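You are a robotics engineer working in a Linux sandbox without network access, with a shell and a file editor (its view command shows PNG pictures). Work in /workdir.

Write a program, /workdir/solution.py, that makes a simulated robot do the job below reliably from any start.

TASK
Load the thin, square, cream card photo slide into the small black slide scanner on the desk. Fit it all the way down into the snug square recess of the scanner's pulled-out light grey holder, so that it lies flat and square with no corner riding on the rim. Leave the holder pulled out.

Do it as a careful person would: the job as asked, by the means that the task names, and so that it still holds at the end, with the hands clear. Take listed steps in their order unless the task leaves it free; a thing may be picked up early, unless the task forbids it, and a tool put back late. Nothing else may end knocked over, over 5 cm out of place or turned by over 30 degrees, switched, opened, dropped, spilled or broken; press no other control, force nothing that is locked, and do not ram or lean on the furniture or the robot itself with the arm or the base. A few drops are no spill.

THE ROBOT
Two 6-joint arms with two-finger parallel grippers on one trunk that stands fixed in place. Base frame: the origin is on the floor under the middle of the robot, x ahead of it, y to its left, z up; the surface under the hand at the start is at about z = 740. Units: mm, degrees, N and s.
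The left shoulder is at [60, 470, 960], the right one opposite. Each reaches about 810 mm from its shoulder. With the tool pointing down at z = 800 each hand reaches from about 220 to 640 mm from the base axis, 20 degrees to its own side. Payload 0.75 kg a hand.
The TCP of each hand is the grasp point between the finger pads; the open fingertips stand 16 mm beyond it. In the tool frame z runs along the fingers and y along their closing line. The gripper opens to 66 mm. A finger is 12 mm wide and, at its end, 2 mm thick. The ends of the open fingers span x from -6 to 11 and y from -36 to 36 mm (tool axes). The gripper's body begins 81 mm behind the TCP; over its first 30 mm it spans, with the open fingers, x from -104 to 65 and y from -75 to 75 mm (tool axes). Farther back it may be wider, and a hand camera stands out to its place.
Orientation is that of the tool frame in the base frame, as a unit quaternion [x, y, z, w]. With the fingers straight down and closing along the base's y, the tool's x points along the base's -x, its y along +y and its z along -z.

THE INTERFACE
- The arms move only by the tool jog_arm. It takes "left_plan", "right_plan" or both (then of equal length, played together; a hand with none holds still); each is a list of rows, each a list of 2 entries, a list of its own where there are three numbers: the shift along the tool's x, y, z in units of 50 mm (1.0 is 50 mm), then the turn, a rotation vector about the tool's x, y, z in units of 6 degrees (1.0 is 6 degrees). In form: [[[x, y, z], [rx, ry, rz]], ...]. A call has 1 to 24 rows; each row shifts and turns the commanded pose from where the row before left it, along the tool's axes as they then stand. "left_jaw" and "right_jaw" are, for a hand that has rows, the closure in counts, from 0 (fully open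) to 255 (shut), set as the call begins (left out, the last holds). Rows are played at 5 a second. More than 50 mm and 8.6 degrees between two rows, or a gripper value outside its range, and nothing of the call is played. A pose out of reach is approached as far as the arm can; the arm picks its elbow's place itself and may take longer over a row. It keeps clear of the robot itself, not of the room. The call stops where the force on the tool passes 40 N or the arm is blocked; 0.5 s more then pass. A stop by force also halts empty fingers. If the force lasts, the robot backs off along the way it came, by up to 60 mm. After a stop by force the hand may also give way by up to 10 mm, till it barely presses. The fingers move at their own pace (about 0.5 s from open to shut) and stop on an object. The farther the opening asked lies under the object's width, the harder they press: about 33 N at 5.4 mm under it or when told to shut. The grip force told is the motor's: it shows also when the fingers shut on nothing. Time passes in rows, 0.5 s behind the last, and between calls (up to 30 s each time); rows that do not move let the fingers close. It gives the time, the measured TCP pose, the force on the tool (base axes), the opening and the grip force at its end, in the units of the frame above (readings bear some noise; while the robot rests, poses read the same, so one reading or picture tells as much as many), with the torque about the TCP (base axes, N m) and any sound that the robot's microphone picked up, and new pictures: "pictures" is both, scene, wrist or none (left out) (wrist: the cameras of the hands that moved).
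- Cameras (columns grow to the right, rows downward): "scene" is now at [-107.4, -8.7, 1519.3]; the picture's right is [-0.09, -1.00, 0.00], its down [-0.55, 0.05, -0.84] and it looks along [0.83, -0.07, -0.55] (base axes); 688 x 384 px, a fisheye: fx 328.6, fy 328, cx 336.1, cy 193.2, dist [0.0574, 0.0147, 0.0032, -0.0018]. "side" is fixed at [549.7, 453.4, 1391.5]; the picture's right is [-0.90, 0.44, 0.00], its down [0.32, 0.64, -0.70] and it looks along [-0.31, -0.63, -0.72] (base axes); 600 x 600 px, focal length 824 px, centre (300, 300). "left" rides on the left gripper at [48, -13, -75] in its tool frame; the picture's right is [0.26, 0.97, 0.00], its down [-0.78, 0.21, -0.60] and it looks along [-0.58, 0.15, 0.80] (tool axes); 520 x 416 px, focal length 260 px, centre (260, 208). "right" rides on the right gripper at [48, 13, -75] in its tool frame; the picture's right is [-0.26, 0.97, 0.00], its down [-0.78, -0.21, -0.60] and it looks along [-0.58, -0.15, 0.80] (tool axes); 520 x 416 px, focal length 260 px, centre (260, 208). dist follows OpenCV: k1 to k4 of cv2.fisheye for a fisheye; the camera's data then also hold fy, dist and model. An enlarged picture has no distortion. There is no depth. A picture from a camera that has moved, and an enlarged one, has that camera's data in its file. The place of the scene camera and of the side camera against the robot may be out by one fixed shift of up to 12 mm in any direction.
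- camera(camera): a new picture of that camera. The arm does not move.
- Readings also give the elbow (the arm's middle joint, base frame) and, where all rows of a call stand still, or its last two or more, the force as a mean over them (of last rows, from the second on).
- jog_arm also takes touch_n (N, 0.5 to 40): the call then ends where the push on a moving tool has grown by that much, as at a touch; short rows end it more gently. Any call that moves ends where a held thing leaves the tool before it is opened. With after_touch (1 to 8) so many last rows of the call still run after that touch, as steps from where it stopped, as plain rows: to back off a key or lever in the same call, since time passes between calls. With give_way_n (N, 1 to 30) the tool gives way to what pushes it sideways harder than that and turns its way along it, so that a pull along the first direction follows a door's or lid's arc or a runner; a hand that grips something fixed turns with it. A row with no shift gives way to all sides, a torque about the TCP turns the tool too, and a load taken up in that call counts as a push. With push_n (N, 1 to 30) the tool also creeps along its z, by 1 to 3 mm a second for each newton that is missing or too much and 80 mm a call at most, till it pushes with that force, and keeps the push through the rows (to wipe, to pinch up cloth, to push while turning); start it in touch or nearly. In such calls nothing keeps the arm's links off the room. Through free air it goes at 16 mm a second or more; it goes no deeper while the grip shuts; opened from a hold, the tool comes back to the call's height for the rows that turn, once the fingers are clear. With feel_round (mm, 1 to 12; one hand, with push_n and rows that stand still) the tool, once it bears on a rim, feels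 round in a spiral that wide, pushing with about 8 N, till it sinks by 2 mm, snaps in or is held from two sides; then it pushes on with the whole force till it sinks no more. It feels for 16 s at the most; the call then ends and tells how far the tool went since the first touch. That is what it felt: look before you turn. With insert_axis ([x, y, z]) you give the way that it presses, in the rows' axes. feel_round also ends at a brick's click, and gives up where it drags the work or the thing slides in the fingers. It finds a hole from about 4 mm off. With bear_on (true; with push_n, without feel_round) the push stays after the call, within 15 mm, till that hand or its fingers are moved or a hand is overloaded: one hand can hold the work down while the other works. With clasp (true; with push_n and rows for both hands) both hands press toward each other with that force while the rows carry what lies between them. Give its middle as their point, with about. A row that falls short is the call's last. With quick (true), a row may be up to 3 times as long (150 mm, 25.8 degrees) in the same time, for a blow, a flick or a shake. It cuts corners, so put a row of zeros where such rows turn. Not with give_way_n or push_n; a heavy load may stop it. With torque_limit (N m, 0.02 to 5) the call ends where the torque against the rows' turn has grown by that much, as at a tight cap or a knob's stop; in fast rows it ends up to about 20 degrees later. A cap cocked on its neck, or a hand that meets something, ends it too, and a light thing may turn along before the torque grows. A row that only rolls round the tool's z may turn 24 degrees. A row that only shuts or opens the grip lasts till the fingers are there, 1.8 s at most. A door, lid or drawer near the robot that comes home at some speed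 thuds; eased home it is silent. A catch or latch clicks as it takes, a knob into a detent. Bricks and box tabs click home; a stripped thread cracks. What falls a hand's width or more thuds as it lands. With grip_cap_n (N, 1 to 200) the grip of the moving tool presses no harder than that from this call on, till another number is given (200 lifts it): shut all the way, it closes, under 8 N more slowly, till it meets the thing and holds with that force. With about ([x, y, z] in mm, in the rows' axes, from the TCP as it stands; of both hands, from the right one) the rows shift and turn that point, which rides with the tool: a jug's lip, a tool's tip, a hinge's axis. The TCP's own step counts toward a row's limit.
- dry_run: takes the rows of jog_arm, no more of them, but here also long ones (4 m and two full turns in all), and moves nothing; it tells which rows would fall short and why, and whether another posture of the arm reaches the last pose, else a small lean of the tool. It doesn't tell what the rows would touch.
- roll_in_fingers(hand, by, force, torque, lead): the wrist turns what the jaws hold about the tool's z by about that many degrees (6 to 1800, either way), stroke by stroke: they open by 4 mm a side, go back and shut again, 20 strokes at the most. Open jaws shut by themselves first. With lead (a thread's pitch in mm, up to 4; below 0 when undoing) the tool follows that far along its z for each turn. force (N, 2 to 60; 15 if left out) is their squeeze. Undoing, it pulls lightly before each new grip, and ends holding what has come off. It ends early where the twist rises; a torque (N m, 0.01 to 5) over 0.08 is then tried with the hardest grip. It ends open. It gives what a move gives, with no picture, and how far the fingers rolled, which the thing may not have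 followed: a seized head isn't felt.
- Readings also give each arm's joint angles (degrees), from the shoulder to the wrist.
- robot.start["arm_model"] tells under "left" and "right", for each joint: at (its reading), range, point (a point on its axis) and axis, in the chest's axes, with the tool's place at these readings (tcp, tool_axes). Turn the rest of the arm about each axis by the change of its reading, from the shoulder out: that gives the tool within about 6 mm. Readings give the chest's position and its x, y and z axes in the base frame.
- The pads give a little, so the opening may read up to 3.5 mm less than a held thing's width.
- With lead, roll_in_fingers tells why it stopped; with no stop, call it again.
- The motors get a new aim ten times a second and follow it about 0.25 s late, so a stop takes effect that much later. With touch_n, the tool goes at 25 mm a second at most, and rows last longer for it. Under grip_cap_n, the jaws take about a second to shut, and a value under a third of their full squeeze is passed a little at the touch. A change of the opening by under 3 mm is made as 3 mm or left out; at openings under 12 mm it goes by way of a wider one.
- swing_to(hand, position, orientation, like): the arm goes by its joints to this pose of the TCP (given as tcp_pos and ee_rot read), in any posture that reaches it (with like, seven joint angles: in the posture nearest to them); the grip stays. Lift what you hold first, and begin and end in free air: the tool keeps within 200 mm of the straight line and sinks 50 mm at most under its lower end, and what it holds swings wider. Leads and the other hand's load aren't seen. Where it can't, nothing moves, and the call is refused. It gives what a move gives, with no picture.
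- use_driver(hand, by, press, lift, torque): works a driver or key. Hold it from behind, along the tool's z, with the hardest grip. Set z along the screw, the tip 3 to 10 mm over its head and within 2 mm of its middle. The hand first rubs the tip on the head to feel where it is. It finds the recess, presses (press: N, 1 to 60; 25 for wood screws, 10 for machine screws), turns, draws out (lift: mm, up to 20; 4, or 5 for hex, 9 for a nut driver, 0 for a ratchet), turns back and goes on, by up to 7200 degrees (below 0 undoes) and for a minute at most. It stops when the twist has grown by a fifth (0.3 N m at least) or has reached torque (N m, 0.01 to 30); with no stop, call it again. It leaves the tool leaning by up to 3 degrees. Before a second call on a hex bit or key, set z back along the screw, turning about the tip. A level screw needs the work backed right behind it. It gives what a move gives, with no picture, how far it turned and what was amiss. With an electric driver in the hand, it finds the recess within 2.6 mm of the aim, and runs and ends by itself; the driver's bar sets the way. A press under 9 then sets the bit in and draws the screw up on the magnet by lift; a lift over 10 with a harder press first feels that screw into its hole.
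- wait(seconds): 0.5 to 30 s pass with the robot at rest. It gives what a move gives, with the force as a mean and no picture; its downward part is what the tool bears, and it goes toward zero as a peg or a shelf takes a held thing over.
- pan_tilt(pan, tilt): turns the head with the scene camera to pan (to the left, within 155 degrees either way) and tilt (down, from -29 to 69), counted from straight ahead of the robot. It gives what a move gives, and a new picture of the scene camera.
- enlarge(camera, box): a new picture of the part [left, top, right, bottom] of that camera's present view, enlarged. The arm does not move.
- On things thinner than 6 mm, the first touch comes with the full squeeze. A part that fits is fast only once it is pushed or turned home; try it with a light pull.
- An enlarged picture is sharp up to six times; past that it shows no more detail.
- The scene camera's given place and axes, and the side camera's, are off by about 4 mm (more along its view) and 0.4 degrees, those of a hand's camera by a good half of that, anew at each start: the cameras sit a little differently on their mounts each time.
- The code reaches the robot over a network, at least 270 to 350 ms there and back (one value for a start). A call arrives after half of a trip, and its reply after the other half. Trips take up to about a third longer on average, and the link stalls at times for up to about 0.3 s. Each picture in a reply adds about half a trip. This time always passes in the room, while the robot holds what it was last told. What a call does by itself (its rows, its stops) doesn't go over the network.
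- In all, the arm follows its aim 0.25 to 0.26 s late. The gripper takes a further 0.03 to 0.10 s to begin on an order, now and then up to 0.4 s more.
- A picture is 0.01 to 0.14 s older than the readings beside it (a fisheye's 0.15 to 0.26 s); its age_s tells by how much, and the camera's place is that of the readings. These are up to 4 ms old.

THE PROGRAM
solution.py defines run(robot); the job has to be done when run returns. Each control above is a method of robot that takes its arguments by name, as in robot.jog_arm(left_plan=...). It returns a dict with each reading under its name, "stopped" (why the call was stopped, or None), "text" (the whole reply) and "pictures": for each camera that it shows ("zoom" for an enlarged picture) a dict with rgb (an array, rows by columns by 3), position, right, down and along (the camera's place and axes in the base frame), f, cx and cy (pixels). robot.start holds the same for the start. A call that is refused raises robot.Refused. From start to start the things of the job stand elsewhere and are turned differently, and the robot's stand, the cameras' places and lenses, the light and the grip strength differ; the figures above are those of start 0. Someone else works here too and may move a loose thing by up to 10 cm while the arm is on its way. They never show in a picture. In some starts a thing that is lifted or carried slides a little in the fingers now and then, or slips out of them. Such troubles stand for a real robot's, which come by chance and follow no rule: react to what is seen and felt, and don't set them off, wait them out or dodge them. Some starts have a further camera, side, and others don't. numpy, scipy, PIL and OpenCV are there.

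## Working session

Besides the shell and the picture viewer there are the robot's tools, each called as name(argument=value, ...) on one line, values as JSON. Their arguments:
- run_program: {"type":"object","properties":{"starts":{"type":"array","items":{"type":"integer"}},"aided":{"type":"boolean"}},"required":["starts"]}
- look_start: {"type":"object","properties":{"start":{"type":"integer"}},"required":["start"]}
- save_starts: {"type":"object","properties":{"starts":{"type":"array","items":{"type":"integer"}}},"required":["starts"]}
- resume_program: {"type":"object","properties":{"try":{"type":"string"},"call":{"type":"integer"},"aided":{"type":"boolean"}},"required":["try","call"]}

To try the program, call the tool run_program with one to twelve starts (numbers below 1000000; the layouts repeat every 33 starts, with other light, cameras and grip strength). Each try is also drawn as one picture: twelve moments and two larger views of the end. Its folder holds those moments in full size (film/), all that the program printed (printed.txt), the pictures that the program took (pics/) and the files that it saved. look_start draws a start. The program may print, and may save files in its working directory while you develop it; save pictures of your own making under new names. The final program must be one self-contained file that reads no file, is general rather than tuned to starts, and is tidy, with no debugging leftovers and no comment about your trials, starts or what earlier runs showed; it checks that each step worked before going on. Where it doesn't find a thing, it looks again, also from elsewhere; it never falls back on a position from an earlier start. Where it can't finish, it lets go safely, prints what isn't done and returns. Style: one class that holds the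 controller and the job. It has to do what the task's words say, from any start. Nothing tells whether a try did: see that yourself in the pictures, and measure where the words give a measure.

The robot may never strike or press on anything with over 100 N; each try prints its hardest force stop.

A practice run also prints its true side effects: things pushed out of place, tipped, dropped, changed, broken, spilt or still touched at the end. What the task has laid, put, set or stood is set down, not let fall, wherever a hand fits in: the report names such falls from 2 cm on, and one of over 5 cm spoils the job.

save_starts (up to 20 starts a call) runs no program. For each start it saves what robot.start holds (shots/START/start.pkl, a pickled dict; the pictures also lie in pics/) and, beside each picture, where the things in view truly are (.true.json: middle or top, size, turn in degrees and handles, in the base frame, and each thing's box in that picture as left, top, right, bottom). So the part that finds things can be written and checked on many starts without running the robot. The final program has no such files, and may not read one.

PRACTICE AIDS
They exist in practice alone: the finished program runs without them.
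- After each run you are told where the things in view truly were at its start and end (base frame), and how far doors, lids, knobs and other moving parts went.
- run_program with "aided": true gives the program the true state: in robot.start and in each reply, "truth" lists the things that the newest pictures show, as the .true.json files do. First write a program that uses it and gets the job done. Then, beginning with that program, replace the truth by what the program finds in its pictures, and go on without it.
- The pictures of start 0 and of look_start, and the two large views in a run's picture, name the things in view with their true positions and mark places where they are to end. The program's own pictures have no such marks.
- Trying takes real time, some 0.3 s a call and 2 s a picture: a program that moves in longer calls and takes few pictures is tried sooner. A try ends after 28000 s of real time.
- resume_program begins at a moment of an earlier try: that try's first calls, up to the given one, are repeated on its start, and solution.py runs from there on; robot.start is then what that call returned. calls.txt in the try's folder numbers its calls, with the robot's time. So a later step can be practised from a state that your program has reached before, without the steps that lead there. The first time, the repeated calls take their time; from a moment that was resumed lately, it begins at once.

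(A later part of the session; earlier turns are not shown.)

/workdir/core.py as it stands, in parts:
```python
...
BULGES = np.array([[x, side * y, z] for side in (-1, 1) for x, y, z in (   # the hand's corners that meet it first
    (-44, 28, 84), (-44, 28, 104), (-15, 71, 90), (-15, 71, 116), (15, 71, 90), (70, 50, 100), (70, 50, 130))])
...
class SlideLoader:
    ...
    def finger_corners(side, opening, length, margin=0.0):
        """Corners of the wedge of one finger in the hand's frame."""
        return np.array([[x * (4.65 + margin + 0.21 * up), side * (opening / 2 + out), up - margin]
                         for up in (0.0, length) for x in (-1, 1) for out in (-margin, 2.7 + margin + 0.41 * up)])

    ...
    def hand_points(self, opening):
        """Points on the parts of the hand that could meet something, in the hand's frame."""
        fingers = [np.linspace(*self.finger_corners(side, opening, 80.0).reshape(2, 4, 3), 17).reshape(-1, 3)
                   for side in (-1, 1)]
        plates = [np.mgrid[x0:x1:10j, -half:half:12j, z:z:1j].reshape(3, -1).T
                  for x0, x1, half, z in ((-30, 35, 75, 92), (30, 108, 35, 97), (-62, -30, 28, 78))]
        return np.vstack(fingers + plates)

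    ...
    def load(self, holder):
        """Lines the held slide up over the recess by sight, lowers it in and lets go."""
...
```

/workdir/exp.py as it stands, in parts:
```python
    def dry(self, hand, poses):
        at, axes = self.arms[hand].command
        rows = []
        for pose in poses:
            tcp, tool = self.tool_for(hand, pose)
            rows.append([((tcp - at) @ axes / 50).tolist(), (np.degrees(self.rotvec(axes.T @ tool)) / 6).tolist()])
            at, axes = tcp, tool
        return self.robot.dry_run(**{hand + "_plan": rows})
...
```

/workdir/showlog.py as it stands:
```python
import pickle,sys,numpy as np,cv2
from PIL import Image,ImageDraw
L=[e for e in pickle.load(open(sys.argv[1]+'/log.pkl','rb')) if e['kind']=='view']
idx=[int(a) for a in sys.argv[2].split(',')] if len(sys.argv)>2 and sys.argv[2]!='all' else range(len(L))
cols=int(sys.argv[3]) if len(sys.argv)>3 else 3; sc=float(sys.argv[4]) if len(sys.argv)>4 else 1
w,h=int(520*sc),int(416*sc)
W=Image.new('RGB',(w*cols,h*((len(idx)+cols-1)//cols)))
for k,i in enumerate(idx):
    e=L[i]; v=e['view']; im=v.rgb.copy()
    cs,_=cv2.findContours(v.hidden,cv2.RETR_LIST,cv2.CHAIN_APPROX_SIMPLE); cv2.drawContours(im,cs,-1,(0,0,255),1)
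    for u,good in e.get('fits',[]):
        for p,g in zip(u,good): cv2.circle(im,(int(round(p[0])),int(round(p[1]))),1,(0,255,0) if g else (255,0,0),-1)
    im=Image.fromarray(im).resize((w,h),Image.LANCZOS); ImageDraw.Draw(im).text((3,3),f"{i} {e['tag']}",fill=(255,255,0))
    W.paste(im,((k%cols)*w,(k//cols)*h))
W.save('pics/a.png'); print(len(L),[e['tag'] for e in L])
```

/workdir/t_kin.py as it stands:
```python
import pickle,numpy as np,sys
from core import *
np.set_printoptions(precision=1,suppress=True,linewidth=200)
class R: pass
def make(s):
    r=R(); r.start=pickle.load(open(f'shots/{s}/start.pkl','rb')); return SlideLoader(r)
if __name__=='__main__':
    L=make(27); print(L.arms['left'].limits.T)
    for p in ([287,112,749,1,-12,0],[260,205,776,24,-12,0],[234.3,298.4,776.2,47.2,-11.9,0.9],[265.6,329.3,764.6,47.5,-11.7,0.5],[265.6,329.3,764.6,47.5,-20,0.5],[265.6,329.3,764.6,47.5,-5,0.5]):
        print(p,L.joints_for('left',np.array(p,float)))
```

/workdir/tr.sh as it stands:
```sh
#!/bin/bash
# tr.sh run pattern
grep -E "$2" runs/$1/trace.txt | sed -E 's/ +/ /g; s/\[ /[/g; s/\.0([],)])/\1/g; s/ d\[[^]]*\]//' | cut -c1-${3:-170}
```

```bash
cd /workdir && cat > an_dry4.py <<'P'
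from t_kin import *
import re
L=make(13)
D=[(l,w,z,y,x) for l,w,z,y,x,ok in pickle.load(open('runs/017_start13/dry.pkl','rb')) if ok or x<152]
D+=[(l,w,z,y,x) for l,w,z,y,x,why in pickle.load(open('runs/022_start17/dry.pkl','rb')) if "row 3: the arm would meet the robot's body" in why]
D=np.array(D); print(len(D))
A=Rotation.from_euler('ZYX',np.c_[D[:,1],-D[:,0],0*D[:,0]],degrees=True).as_matrix()
fing=np.vstack([np.linspace(*L.finger_corners(side, 66, 80.0).reshape(2, 4, 3), 17).reshape(-1, 3) for side in(-1,1)])
for name,P in (('hand_points',L.hand_points(66.)),('fingers+bulges',np.vstack([fing,BULGES])),('all',np.vstack([L.hand_points(66.),BULGES]))):
  W=np.einsum('nij,kj->nki',A,P)
  for X0,Z0 in ((184,830),(184,836),(188,836)):
    need=np.maximum((X0-W[...,0]-np.maximum(0,W[...,2]+D[:,2:3]-Z0)*2.5).max(1),150)
    e=need-D[:,4]; m=D[:,3]<=340
    print(name,X0,Z0,'y<340: pct',np.percentile(e[m],[0,5,25,50,75,95,100]),' z740',np.percentile(e[m&(D[:,2]==740)],[0,50,100]),' y>340',np.percentile(e[~m],[0,5,25,50,75,95,100]))
W=np.einsum('nij,kj->nki',A,np.vstack([L.hand_points(66.),BULGES]))
need=np.maximum((184-W[...,0]-np.maximum(0,W[...,2]+D[:,2:3]-836)*2.5).max(1),150); e=need-D[:,4]
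R=np.hypot(W[...,0]+D[:,4:5]-60,W[...,1]+D[:,3:4]-470).min(1)
for i in np.argsort(e)[:25]: print(np.round(D[i]),round(e[i]),round(R[i]))
P
python3 an_dry4.py
```

```text
197
hand_points 184 830 y<340: pct [-1.2  0.4  5.5  8.8 14.1 22.4 43.6]  z740 [ 3.6 12.9 27.5]  y>340 [-65.2 -44.  -22.8   4.   10.2  18.3  20.2]
hand_points 184 836 y<340: pct [ 1.9  6.4  9.2 12.6 18.8 33.8 43.6]  z740 [ 9.9 15.1 27.5]  y>340 [-50.2 -38.1 -16.    6.9  14.9  19.7  24.9]
hand_points 188 836 y<340: pct [ 5.9 10.4 13.2 16.6 22.8 37.8 47.6]  z740 [13.9 19.1 31.5]  y>340 [-46.2 -35.3 -12.   10.9  18.9  23.7  28.9]
fingers+bulges 184 830 y<340: pct [-5.5 -1.2  4.1  6.   8.4 16.2 22.1]  z740 [-5.5  5.4 10.3]  y>340 [-65.2 -44.  -22.8   2.3   7.3   9.6  12.4]
fingers+bulges 184 836 y<340: pct [-1.8  2.2  6.6  8.4 10.4 29.3 37.1]  z740 [-1.8  6.9 10.3]  y>340 [-50.2 -38.8 -17.3   4.5   8.1  11.6  12.7]
fingers+bulges 188 836 y<340: pct [ 2.2  6.2 10.6 12.4 14.4 33.3 41.1]  z740 [ 2.2 10.9 14.3]  y>340 [-46.2 -35.3 -16.3   8.5  12.1  15.6  16.7]
all 184 830 y<340: pct [-1.2  0.4  5.5  8.8 14.1 22.4 43.6]  z740 [ 3.6 12.9 27.5]  y>340 [-65.2 -44.  -22.8   4.   10.2  18.3  20.2]
all 184 836 y<340: pct [ 1.9  6.4  9.2 12.6 18.8 33.8 43.6]  z740 [ 9.9 15.1 27.5]  y>340 [-50.2 -38.1 -16.    6.9  14.9  19.7  24.9]
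all 188 836 y<340: pct [ 5.9 10.4 13.2 16.6 22.8 37.8 47.6]  z740 [13.9 19.1 31.5]  y>340 [-46.2 -35.3 -12.   10.9  18.9  23.7  28.9]
[ 24.  33. 850. 491. 227.] -50 78
[ 15. -61. 900. 494. 191.] -41 51
[ 21.  10. 850. 417. 203.] -39 67
[ -1.  44. 900. 464. 188.] -38 62
[  8.  46. 850. 468. 215.] -35 74
[-18.  54. 900. 465. 185.] -35 75
[ 12.  84. 900. 423. 182.] -32 55
[-17. -52. 900. 469. 182.] -32 77
[ -2.  38. 900. 414. 179.] -29 54
[ -4.  54. 850. 477. 209.] -29 81
[  4.  45. 850. 394. 203.] -25 81
[ -3.  18. 850. 463. 188.] -24 64
[ -1.  13. 850. 397. 185.] -24 81
[  7.  16. 850. 490. 188.] -23 58
[ 11.  10. 900. 466. 167.] -17 30
[  7. -21. 790. 476. 239.] -17 103
[ 17.  -5. 790. 493. 256.] -13 112
[ 21.  12. 820. 408. 221.] -13 85
[ 23.  62. 820. 450. 242.] -11 95
[ 21.  55. 820. 468. 239.] -10 83
[  2.  89. 850. 385. 194.] -9 79
[-15.  18. 850. 363. 167.] -6 87
[ -8. -15. 765. 429. 212.] -3 107
[ 18.  42. 790. 447. 245.] -1 92
[  7.  48. 790. 471. 236.] 2 94
```

```bash
cd /workdir && ./tr.sh 020_start27 'TROUBLE|plan_grasp|spot slide|swing|locate slide' 200 | head -40; python3 showlog.py runs/020_start27 all 6 0.45; ./tr.sh 019_start29 'TROUBLE|jaw|TEXT|move|touch' 230 | head -40
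```

```text
 5.2 swing r [340. -375.9 990. 0. 0. 0. ] 
 7.4 swing l [232.4 299.9 907.9 44.7 -15. 0. ] 
 13.6 [] spot slide None ['0.59 [235.1 50. 746.9 89.8]', '0.38 [496.2 -312.1 744. -28.4]']
 13.6 [] spot slide right ['0.63 [241.4 53.5 735. 89.1]']
 13.6 [] spot slide left []
 13.6 [] spot slide None ['0.88 [226.1 50.1 747. 89.1]']
 13.6 plan_grasp left 1 (46,) None
 13.6 plan_grasp left 8 (33,) (270, -14)
 20.9 swing l [203.6 50.5 900. -0.9 -8. 0. ] 
 20.9 [5] spot slide left ['0.89 [221.6 40.5 743.1 91.4]']
 20.9 [6] locate slide [221.6 40.6 743.3 91.4 0.8 2.6] seen 1.00 sup 1.00 1.00 hand [12.5 23.6 150.7 -92.3 -10.5 1.8] skew [1.5 -0.2]
 20.9 plan_grasp left 1 (38,) None
 20.9 plan_grasp left 8 (28,) (270, -6)
 24.9 [7] locate slide [228.7 45.1 742.6 91.5 -0.8 -0.8] seen 1.00 sup 1.00 1.00 hand [-0.4 -9.7 94.7 -90.6 6.7 -0.7] skew [0.7 0.5]
 27.2 [8] locate slide None
 27.2 TROUBLE the slide is no longer where it was ([187, 89, 741], -91, 0, [740, 743])
 33.2 plan_grasp left 1 (46,) None
 33.2 plan_grasp left 8 (33,) (0, -14)
 34.7 swing l [204.9 43. 900. 1.5 -8. 0. ] 
 34.7 [9] spot slide left []
 37.4 swing l [340. 376.1 990. 0. 0. 0. ] 
 38.9 [] spot slide None ['0.39 [721.6 -123.2 742. -136.9]', '0.33 [249.8 -78. 742.4 63.8]', '0.33 [501.6 -316.1 744.6 -7.6]']
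 38.9 [] spot slide None []
 38.9 [] spot slide None []
 38.9 plan_grasp left 1 (46,) None
 38.9 plan_grasp right 8 (33,) None
 38.9 plan_grasp left 8 (33,) None
 48.9 swing r [624.5 -147.1 900. 13.8 -32. 0. ] 
 48.9 [11] spot slide right []
 48.9 plan_grasp left 1 (46,) (180, 12)
 52.1 swing r [340. -375.9 990. 0. 0. 0. ] 
 54.3 swing l [259.7 -57.8 900. -116.2 -8. 0. ] 
 54.3 [12] spot slide left []
 54.3 plan_grasp left 1 (46,) None
 54.3 plan_grasp right 8 (33,) (0, 10)
 57.9 swing l [340. 376.1 990. 0. 0. 0. ] 
 59.4 swing r [479.3 -313.1 900. -7.6 -8. 0. ] 
 59.4 [13] spot slide right ['0.35 [607.2 -368.9 746.6 18. ]']
 59.4 [14] locate slide None
 62.6 swing r [240. -20. 940. 0. 0. 0.] 
34 ['l calibrate<calibrate<visit_holder', 'l wide visit_holder<find_holder<step', 'l visit_holder<find_holder', 'l visit_holder<find_holder', 'l visit_holder<find_holder', 'l wide visit_slide<find_slide<step', 'l visit_slide<find_slide', 'l close_in<step', 'l close_in<step', 'l wide visit_slide<find_slide<step', 'r calibrate<calibrate<visit_slide', 'r wide visit_slide<find_slide<step', 'l wide visit_slide<find_slide<step', 'r wide visit_slide<find_slide<step', 'r visit_slide<find_slide', 'r wide survey<candidates<find_slide', 'r wide survey<candidates<find_slide', 'r wide survey<candidates<find_slide', 'l wide survey<candidates<find_slide', 'l wide visit_slide<find_slide<step', 'l wide visit_slide<find_slide<step', 'l visit_slide<find_slide', 'l wide visit_slide<find_slide<step', 'l visit_slide<find_slide', 'l wide visit_slide<find_slide<step', 'l visit_slide<find_slide', 'l wide visit_slide<find_slide<step', 'l visit_slide<find_slide', 'l wide visit_slide<find_slide<step', 'l visit_slide<find_slide', 'l wide visit_slide<find_slide<step', 'l visit_slide<find_slide', 'l wide visit_slide<find_slide<step',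 'l visit_slide<find_slide']
 10.8 move l [470.8 56.2 833.5 1.7 -15. -0. ] err [0.4 0.1 1.7 -0. -0.2 -0.1] elbow 59
 13.5 move l [485.4 55.8 792.5 1.8 -15. 0. ] err [-0. -0.4 -1. 0.2 -0.3 -0. ] elbow 56
 24.8 move l [361.6 8.2 831.2 -32.3 -18. 0. ] err [1.5 0.8 1.5 -0.3 -0. 0.2] elbow 77
 27.4 move l [376.2 1.1 782.5 -31.9 -18. -0. ] err [-0.4 0.7 -0.4 0.1 0. 0.1] elbow 75
 30.1 move l [383.2 -3.4 754.7 -31.6 -18. 0. ] err [-0.2 1.3 -0.9 0. 0.3 -0. ] elbow 72
 32.9 move l [387. -5.7 737.5 -31.5 -18. 0. ] err [-0.4 -1.1 3.8 0. -0.1 -0.2] elbow 71
 32.9 touch [-0.4 -1.1 -0.2 0. -0.1 -0.2] [-13.8, 20.08, 10.46]
 35.4 jaw 0 49.2 12.3 ([383, -11, 742], -34, 0, [740, 743])
 37.1 move l [387.6 -6.9 749.6 -31.5 -18.2 -0.2] err [-0.6 -0.1 2. -0. -0.1 0.1] elbow 71
 41.6 TROUBLE the left hand was stopped: stopped in row 10 (left hand): the held thing left the tool; the commanded pose is now the measured one ([435, 15, 741], 46, 0, [740, 743])
 47.0 jaw 66.0 66.0 0.1 ([435, 15, 741], 46, 0, [740, 743])
 51.0 move l [491.5 55.3 799.3 1.9 -18. 0. ] err [0.2 0. -0.5 0.1 -0.1 -0.1] elbow 55
 66.4 move l [448.6 32.6 831.2 -132.6 -10. -0. ] err [0. 0.5 -2.2 0. 0.1 -0.2] elbow 35
 68.7 move l [438.8 22.3 786.4 -132.8 -10. 0. ] err [0.7 -0.4 -1.7 0.1 0.3 0. ] elbow 39
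 71.4 move l [435.2 18.9 757.8 -132.6 -10. 0. ] err [0.2 0.2 -2.6 0. 0.4 -0. ] elbow 39
 74.1 move l [433.4 16.7 739.9 -132.5 -10. 0. ] err [1.4 0.8 3.2 0. 0.4 0.1] elbow 39
 74.1 touch [1.4 0.8 -0.8 0. 0.4 0.1] [-14.11, 17.08, 8.34]
 76.6 jaw 0 49.2 12.2 ([436, 15, 742], 46, 0, [740, 743])
 76.6 TROUBLE the left hand cannot reach [426. -7. 751. -133. -9. 0.] ([436, 15, 742], 46, 0, [740, 743])
 self.say('TROUBLE', trouble, self.truth()); super().recover(trouble)
 self.move(hand, *way, pace=5)
 File "solution.py", line 1022, in move
 super().move(hand, *poses, **k)
 File "solution.py", line 228, in move
```

```bash
cd /workdir && python3 showlog.py runs/020_start27 9,15,18,19,20,21 3 0.8 >/dev/null; ./tr.sh 020_start27 'swing|spot slide left|locate slide' 150 | sed -n 22,40p
```

```text
 70.7 swing r [340. -375.9 990. 0. 0. 0. ] 
 72.5 swing l [240. 120. 940. 0. 0. 0.] 
 72.5 [18] spot slide left ['0.40 [189. 78.8 742.7 91.7]', '0.33 [226.5 324.7 722. 137.6]']
 75.4 swing l [166.5 78.1 900. 1.7 -8. 0. ] 
 75.4 [19] spot slide left []
 78.2 swing l [205.5 332.6 900. -20.6 -8. 0. ] 
 78.2 [20] spot slide left ['0.36 [255.6 286.4 717.2 47.5]']
 78.2 [21] locate slide [255. 286.8 718.1 137.7 -1. -0.7] seen 1.00 sup 0.96 0.00 hand [71.9 -2.4 177.7 -158.3 -8.1 -0.3] skew [-0.4 0.2]
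 83.2 swing l [235.2 291.2 900. -21.9 -8. 0. ] 
 83.2 [22] spot slide left ['0.35 [246.9 290. 717.4 47.6]']
 83.2 [23] locate slide [246.9 290.2 717.3 -42.2 0.9 0.8] seen 1.00 sup 0.94 0.00 hand [-17.9 -2.8 179. 20.4 -7.7 -0.8] skew [-1.7 0.1]
 88.3 swing l [226.5 294.6 900. -22.3 -8. -0. ] 
 88.3 [24] spot slide left ['0.35 [248.1 285.8 717.2 47.6]', '0.31 [317.1 399.2 754. 49. ]']
 88.3 [25] locate slide [248.2 285.9 717.3 47.9 -0.5 0.2] seen 1.00 sup 0.94 0.00 hand [-5.8 21.9 179. -70.2 -7.4 -0.5] skew [-2.1 0.3]
 93.8 swing l [226.7 292.8 900. -22.4 -8. 0. ] 
 93.8 [26] spot slide left ['0.34 [247.7 284.4 717.2 47.7]', '0.33 [317.5 398.6 751.9 49.4]']
 93.8 [27] locate slide [247.7 284.5 717.4 47.9 -0.1 -0. ] seen 1.00 sup 0.94 0.00 hand [-6.5 22.5 179.3 -70.2 -7.5 -0.1] skew [-2.2 0.4]
 99.1 swing l [226.5 292.8 900. -22.4 -8. 0. ] 
 99.1 [28] spot slide left ['0.34 [247.4 283.9 717.2 47.8]', '0.33 [317.4 398.7 751.4 49.6]']
```

View /workdir/pics/a.png

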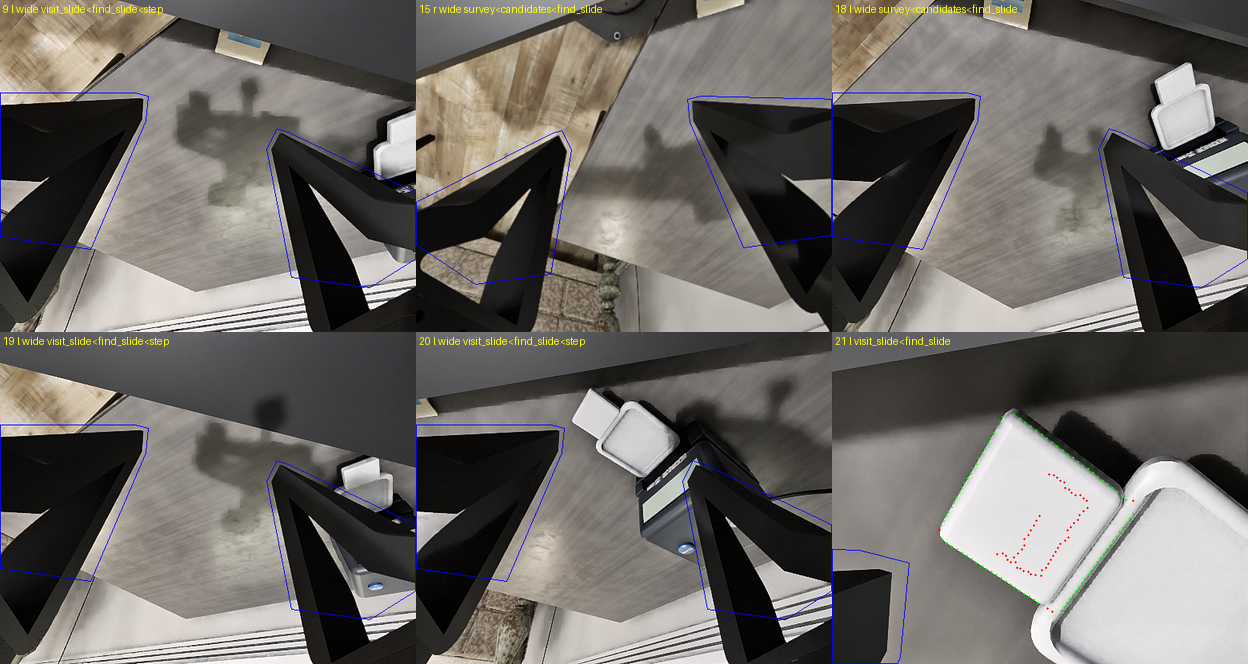

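```bash
cd /workdir && for r in 019_start9 019_start14 019_start17 019_start25 019_start31 018_start13 018_start2; do echo $r; grep -E 'locate holder|SEAT' runs/$r/trace.txt | sed -E 's/ +/ /g; s/\[ /[/g; s/ d\[.*//; s/.*locate holder//' | tr '\n' ' ' | cut -c1-420; echo; done
```

```text
019_start9
 [431.6 61.7 757.3 1.6 -1.2 1. ]  [432.3 58.7 757.6 1.7 1.9 -0. ]  [434.8 58.1 761. 1.7 -0.1 0.1]  [435.6 58.9 761. 1.7 0.1 0.1]  [432.7 56.5 762.3 1.9 -0. 0.1]  [432.5 56.4 762.8 1.8 -0.6 -0.1]  [432.7 56.6 762.4 1.6 -0.2 -0.1]  [432.9 57.1 761. 1.9 -0.8 -0.2]  95.7 SEAT [-2. 0. 3.4 0.7 2. 0.2] ([428.0, 49.0, 765.0], 91.0, 0, [763.0, 766.0]) 

019_start14
 [426.7 50.3 757.7 0.4 -1.4 -1. ]  [426.4 53.7 758. 0.8 0.8 -0. ]  [429.4 53.6 760. 0.9 0.3 0.1]  [430.1 53.5 760.8 0.7 0.2 -0. ]  [429.4 52.9 761.6 0.9 0.1 0. ]  [429.8 52.6 762.1 0.8 -0.3 -0.2]  [428.6 53.8 760.7 0.6 -0.2 -0.2]  92.1 SEAT [-1.3 0.5 3.5 -0.6 2.1 0.1] ([429.0, 51.0, 765.0], 89.0, 0, [763.0, 766.0]) 

019_start17
 [257.7 333.4 755.9 48.2 -0.4 -1.3]  [259. 341.2 757.5 49. 2.2 0.3]  [263.9 342.5 761.4 49.3 -0.5 -0.2]  [263.3 343.1 761.5 49.2 0.2 0. ]  [265.5 339.1 761.5 49.7 -0.1 0.1]  [268.3 334.7 763.3 50.6 -0.2 0.2]  [264. 334.7 761.4 52.5 -0.8 -0.3]  74.4 SEAT [-1.1 -2.9 3. -0.8 1.8 0.4] ([272.0, 331.0, 765.0], 137.0, 0, [763.0, 766.0]) 

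019_start25
 [476.1 44.3 759.1 0.7 -1.7 -2.1]  [474.9 51.5 758.7 1.2 0.7 -0.1]  [479.1 51.7 760.5 1.5 1.2 0.1]  [480.9 51.8 762. 1.5 0.1 0. ]  [478.3 50.2 762.7 1.6 0. 0.1]  [478.5 50.1 763.5 1.5 -0.7 -0.2]  [478.2 51.4 762.3 1.3 -0.9 -0.3]  103.4 SEAT [-0.3 -0.2 3.2 0.1 1.9 0.2] ([479.0, 50.0, 765.0], 0.0, 0, [763.0, 766.0]) 

019_start31
 [429.3 44.7 760.3 -2.2 -2.4 -0.9]  [425.3 46.9 759.4 -2. 0.6 0.1]  [429.2 46.8 761. -2. 1.5 0.1]  [430.7 46.7 762.4 -1.9 0. 0.1]  [428.1 48.1 762.7 -1.8 -0.1 0.1]  [428.6 48.1 763.5 -1.9 -0.8 -0.2]  [429.3 48.4 762.1 -2.6 -0.3 -0.2]  100.7 SEAT [-1.4 0.4 3.6 -0.2 1.1 0.1] ([429.0, 52.0, 765.0], 89.0, 0, [763.0, 766.0]) 

018_start13
 [481.3 96.6 760.8 2. -3.3 -1.2]  [474.8 100.4 758.8 2. 1.1 -0.2]  [479.2 100.3 760.8 2. 1.6 0.3]  [481. 100.3 762.4 2.1 -0. 0. ]  [478.6 98.7 762.9 2.3 -0.1 0.1]  [478.8 98.5 763.4 2.2 -0.8 -0.1]  [479.7 100.7 762.2 1.8 -0.4 -0.1]  135.7 SEAT [-1.4 -0.5 3.6 0.2 1. -0. ] ([479.0, 101.0, 765.0], 180.0, 0, [763.0, 766.0])  [480.5 100.7 762.3 1.8 -0.3 -0.1]  150.8 SEAT [-1.4 -0.7 3.5 0.2 0.8 0. ] ([480.0, 100.0, 765.0],

018_start2
 [387.1 111.6 758.6 -0.6 1.6 1.6]  [388.5 107.4 761.5 -0.7 -0.1 0.4]  [384.9 106.7 763.7 -0.7 -2.4 -0.2]  [384.2 107. 761.8 -0.9 0. -0. ]  [382.4 106.9 763.5 -0.7 0.2 -0. ]  [382.8 106.9 763.6 -0.7 -0.1 0. ]  [383.6 106.7 761.4 -0.3 -0.1 -0. ]  125.7 SEAT [0.8 -0.3 3.3 -0. 2.3 0.6] ([381.0, 99.0, 765.0], -90.0, 0, [763.0, 766.0])  [385.4 106.8 760.9 -0.3 0.8 0.2]  140.8 SEAT [-1.1 -0.9 4. -0.1 1.4 0.3] ([381.0, 99.0,
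```

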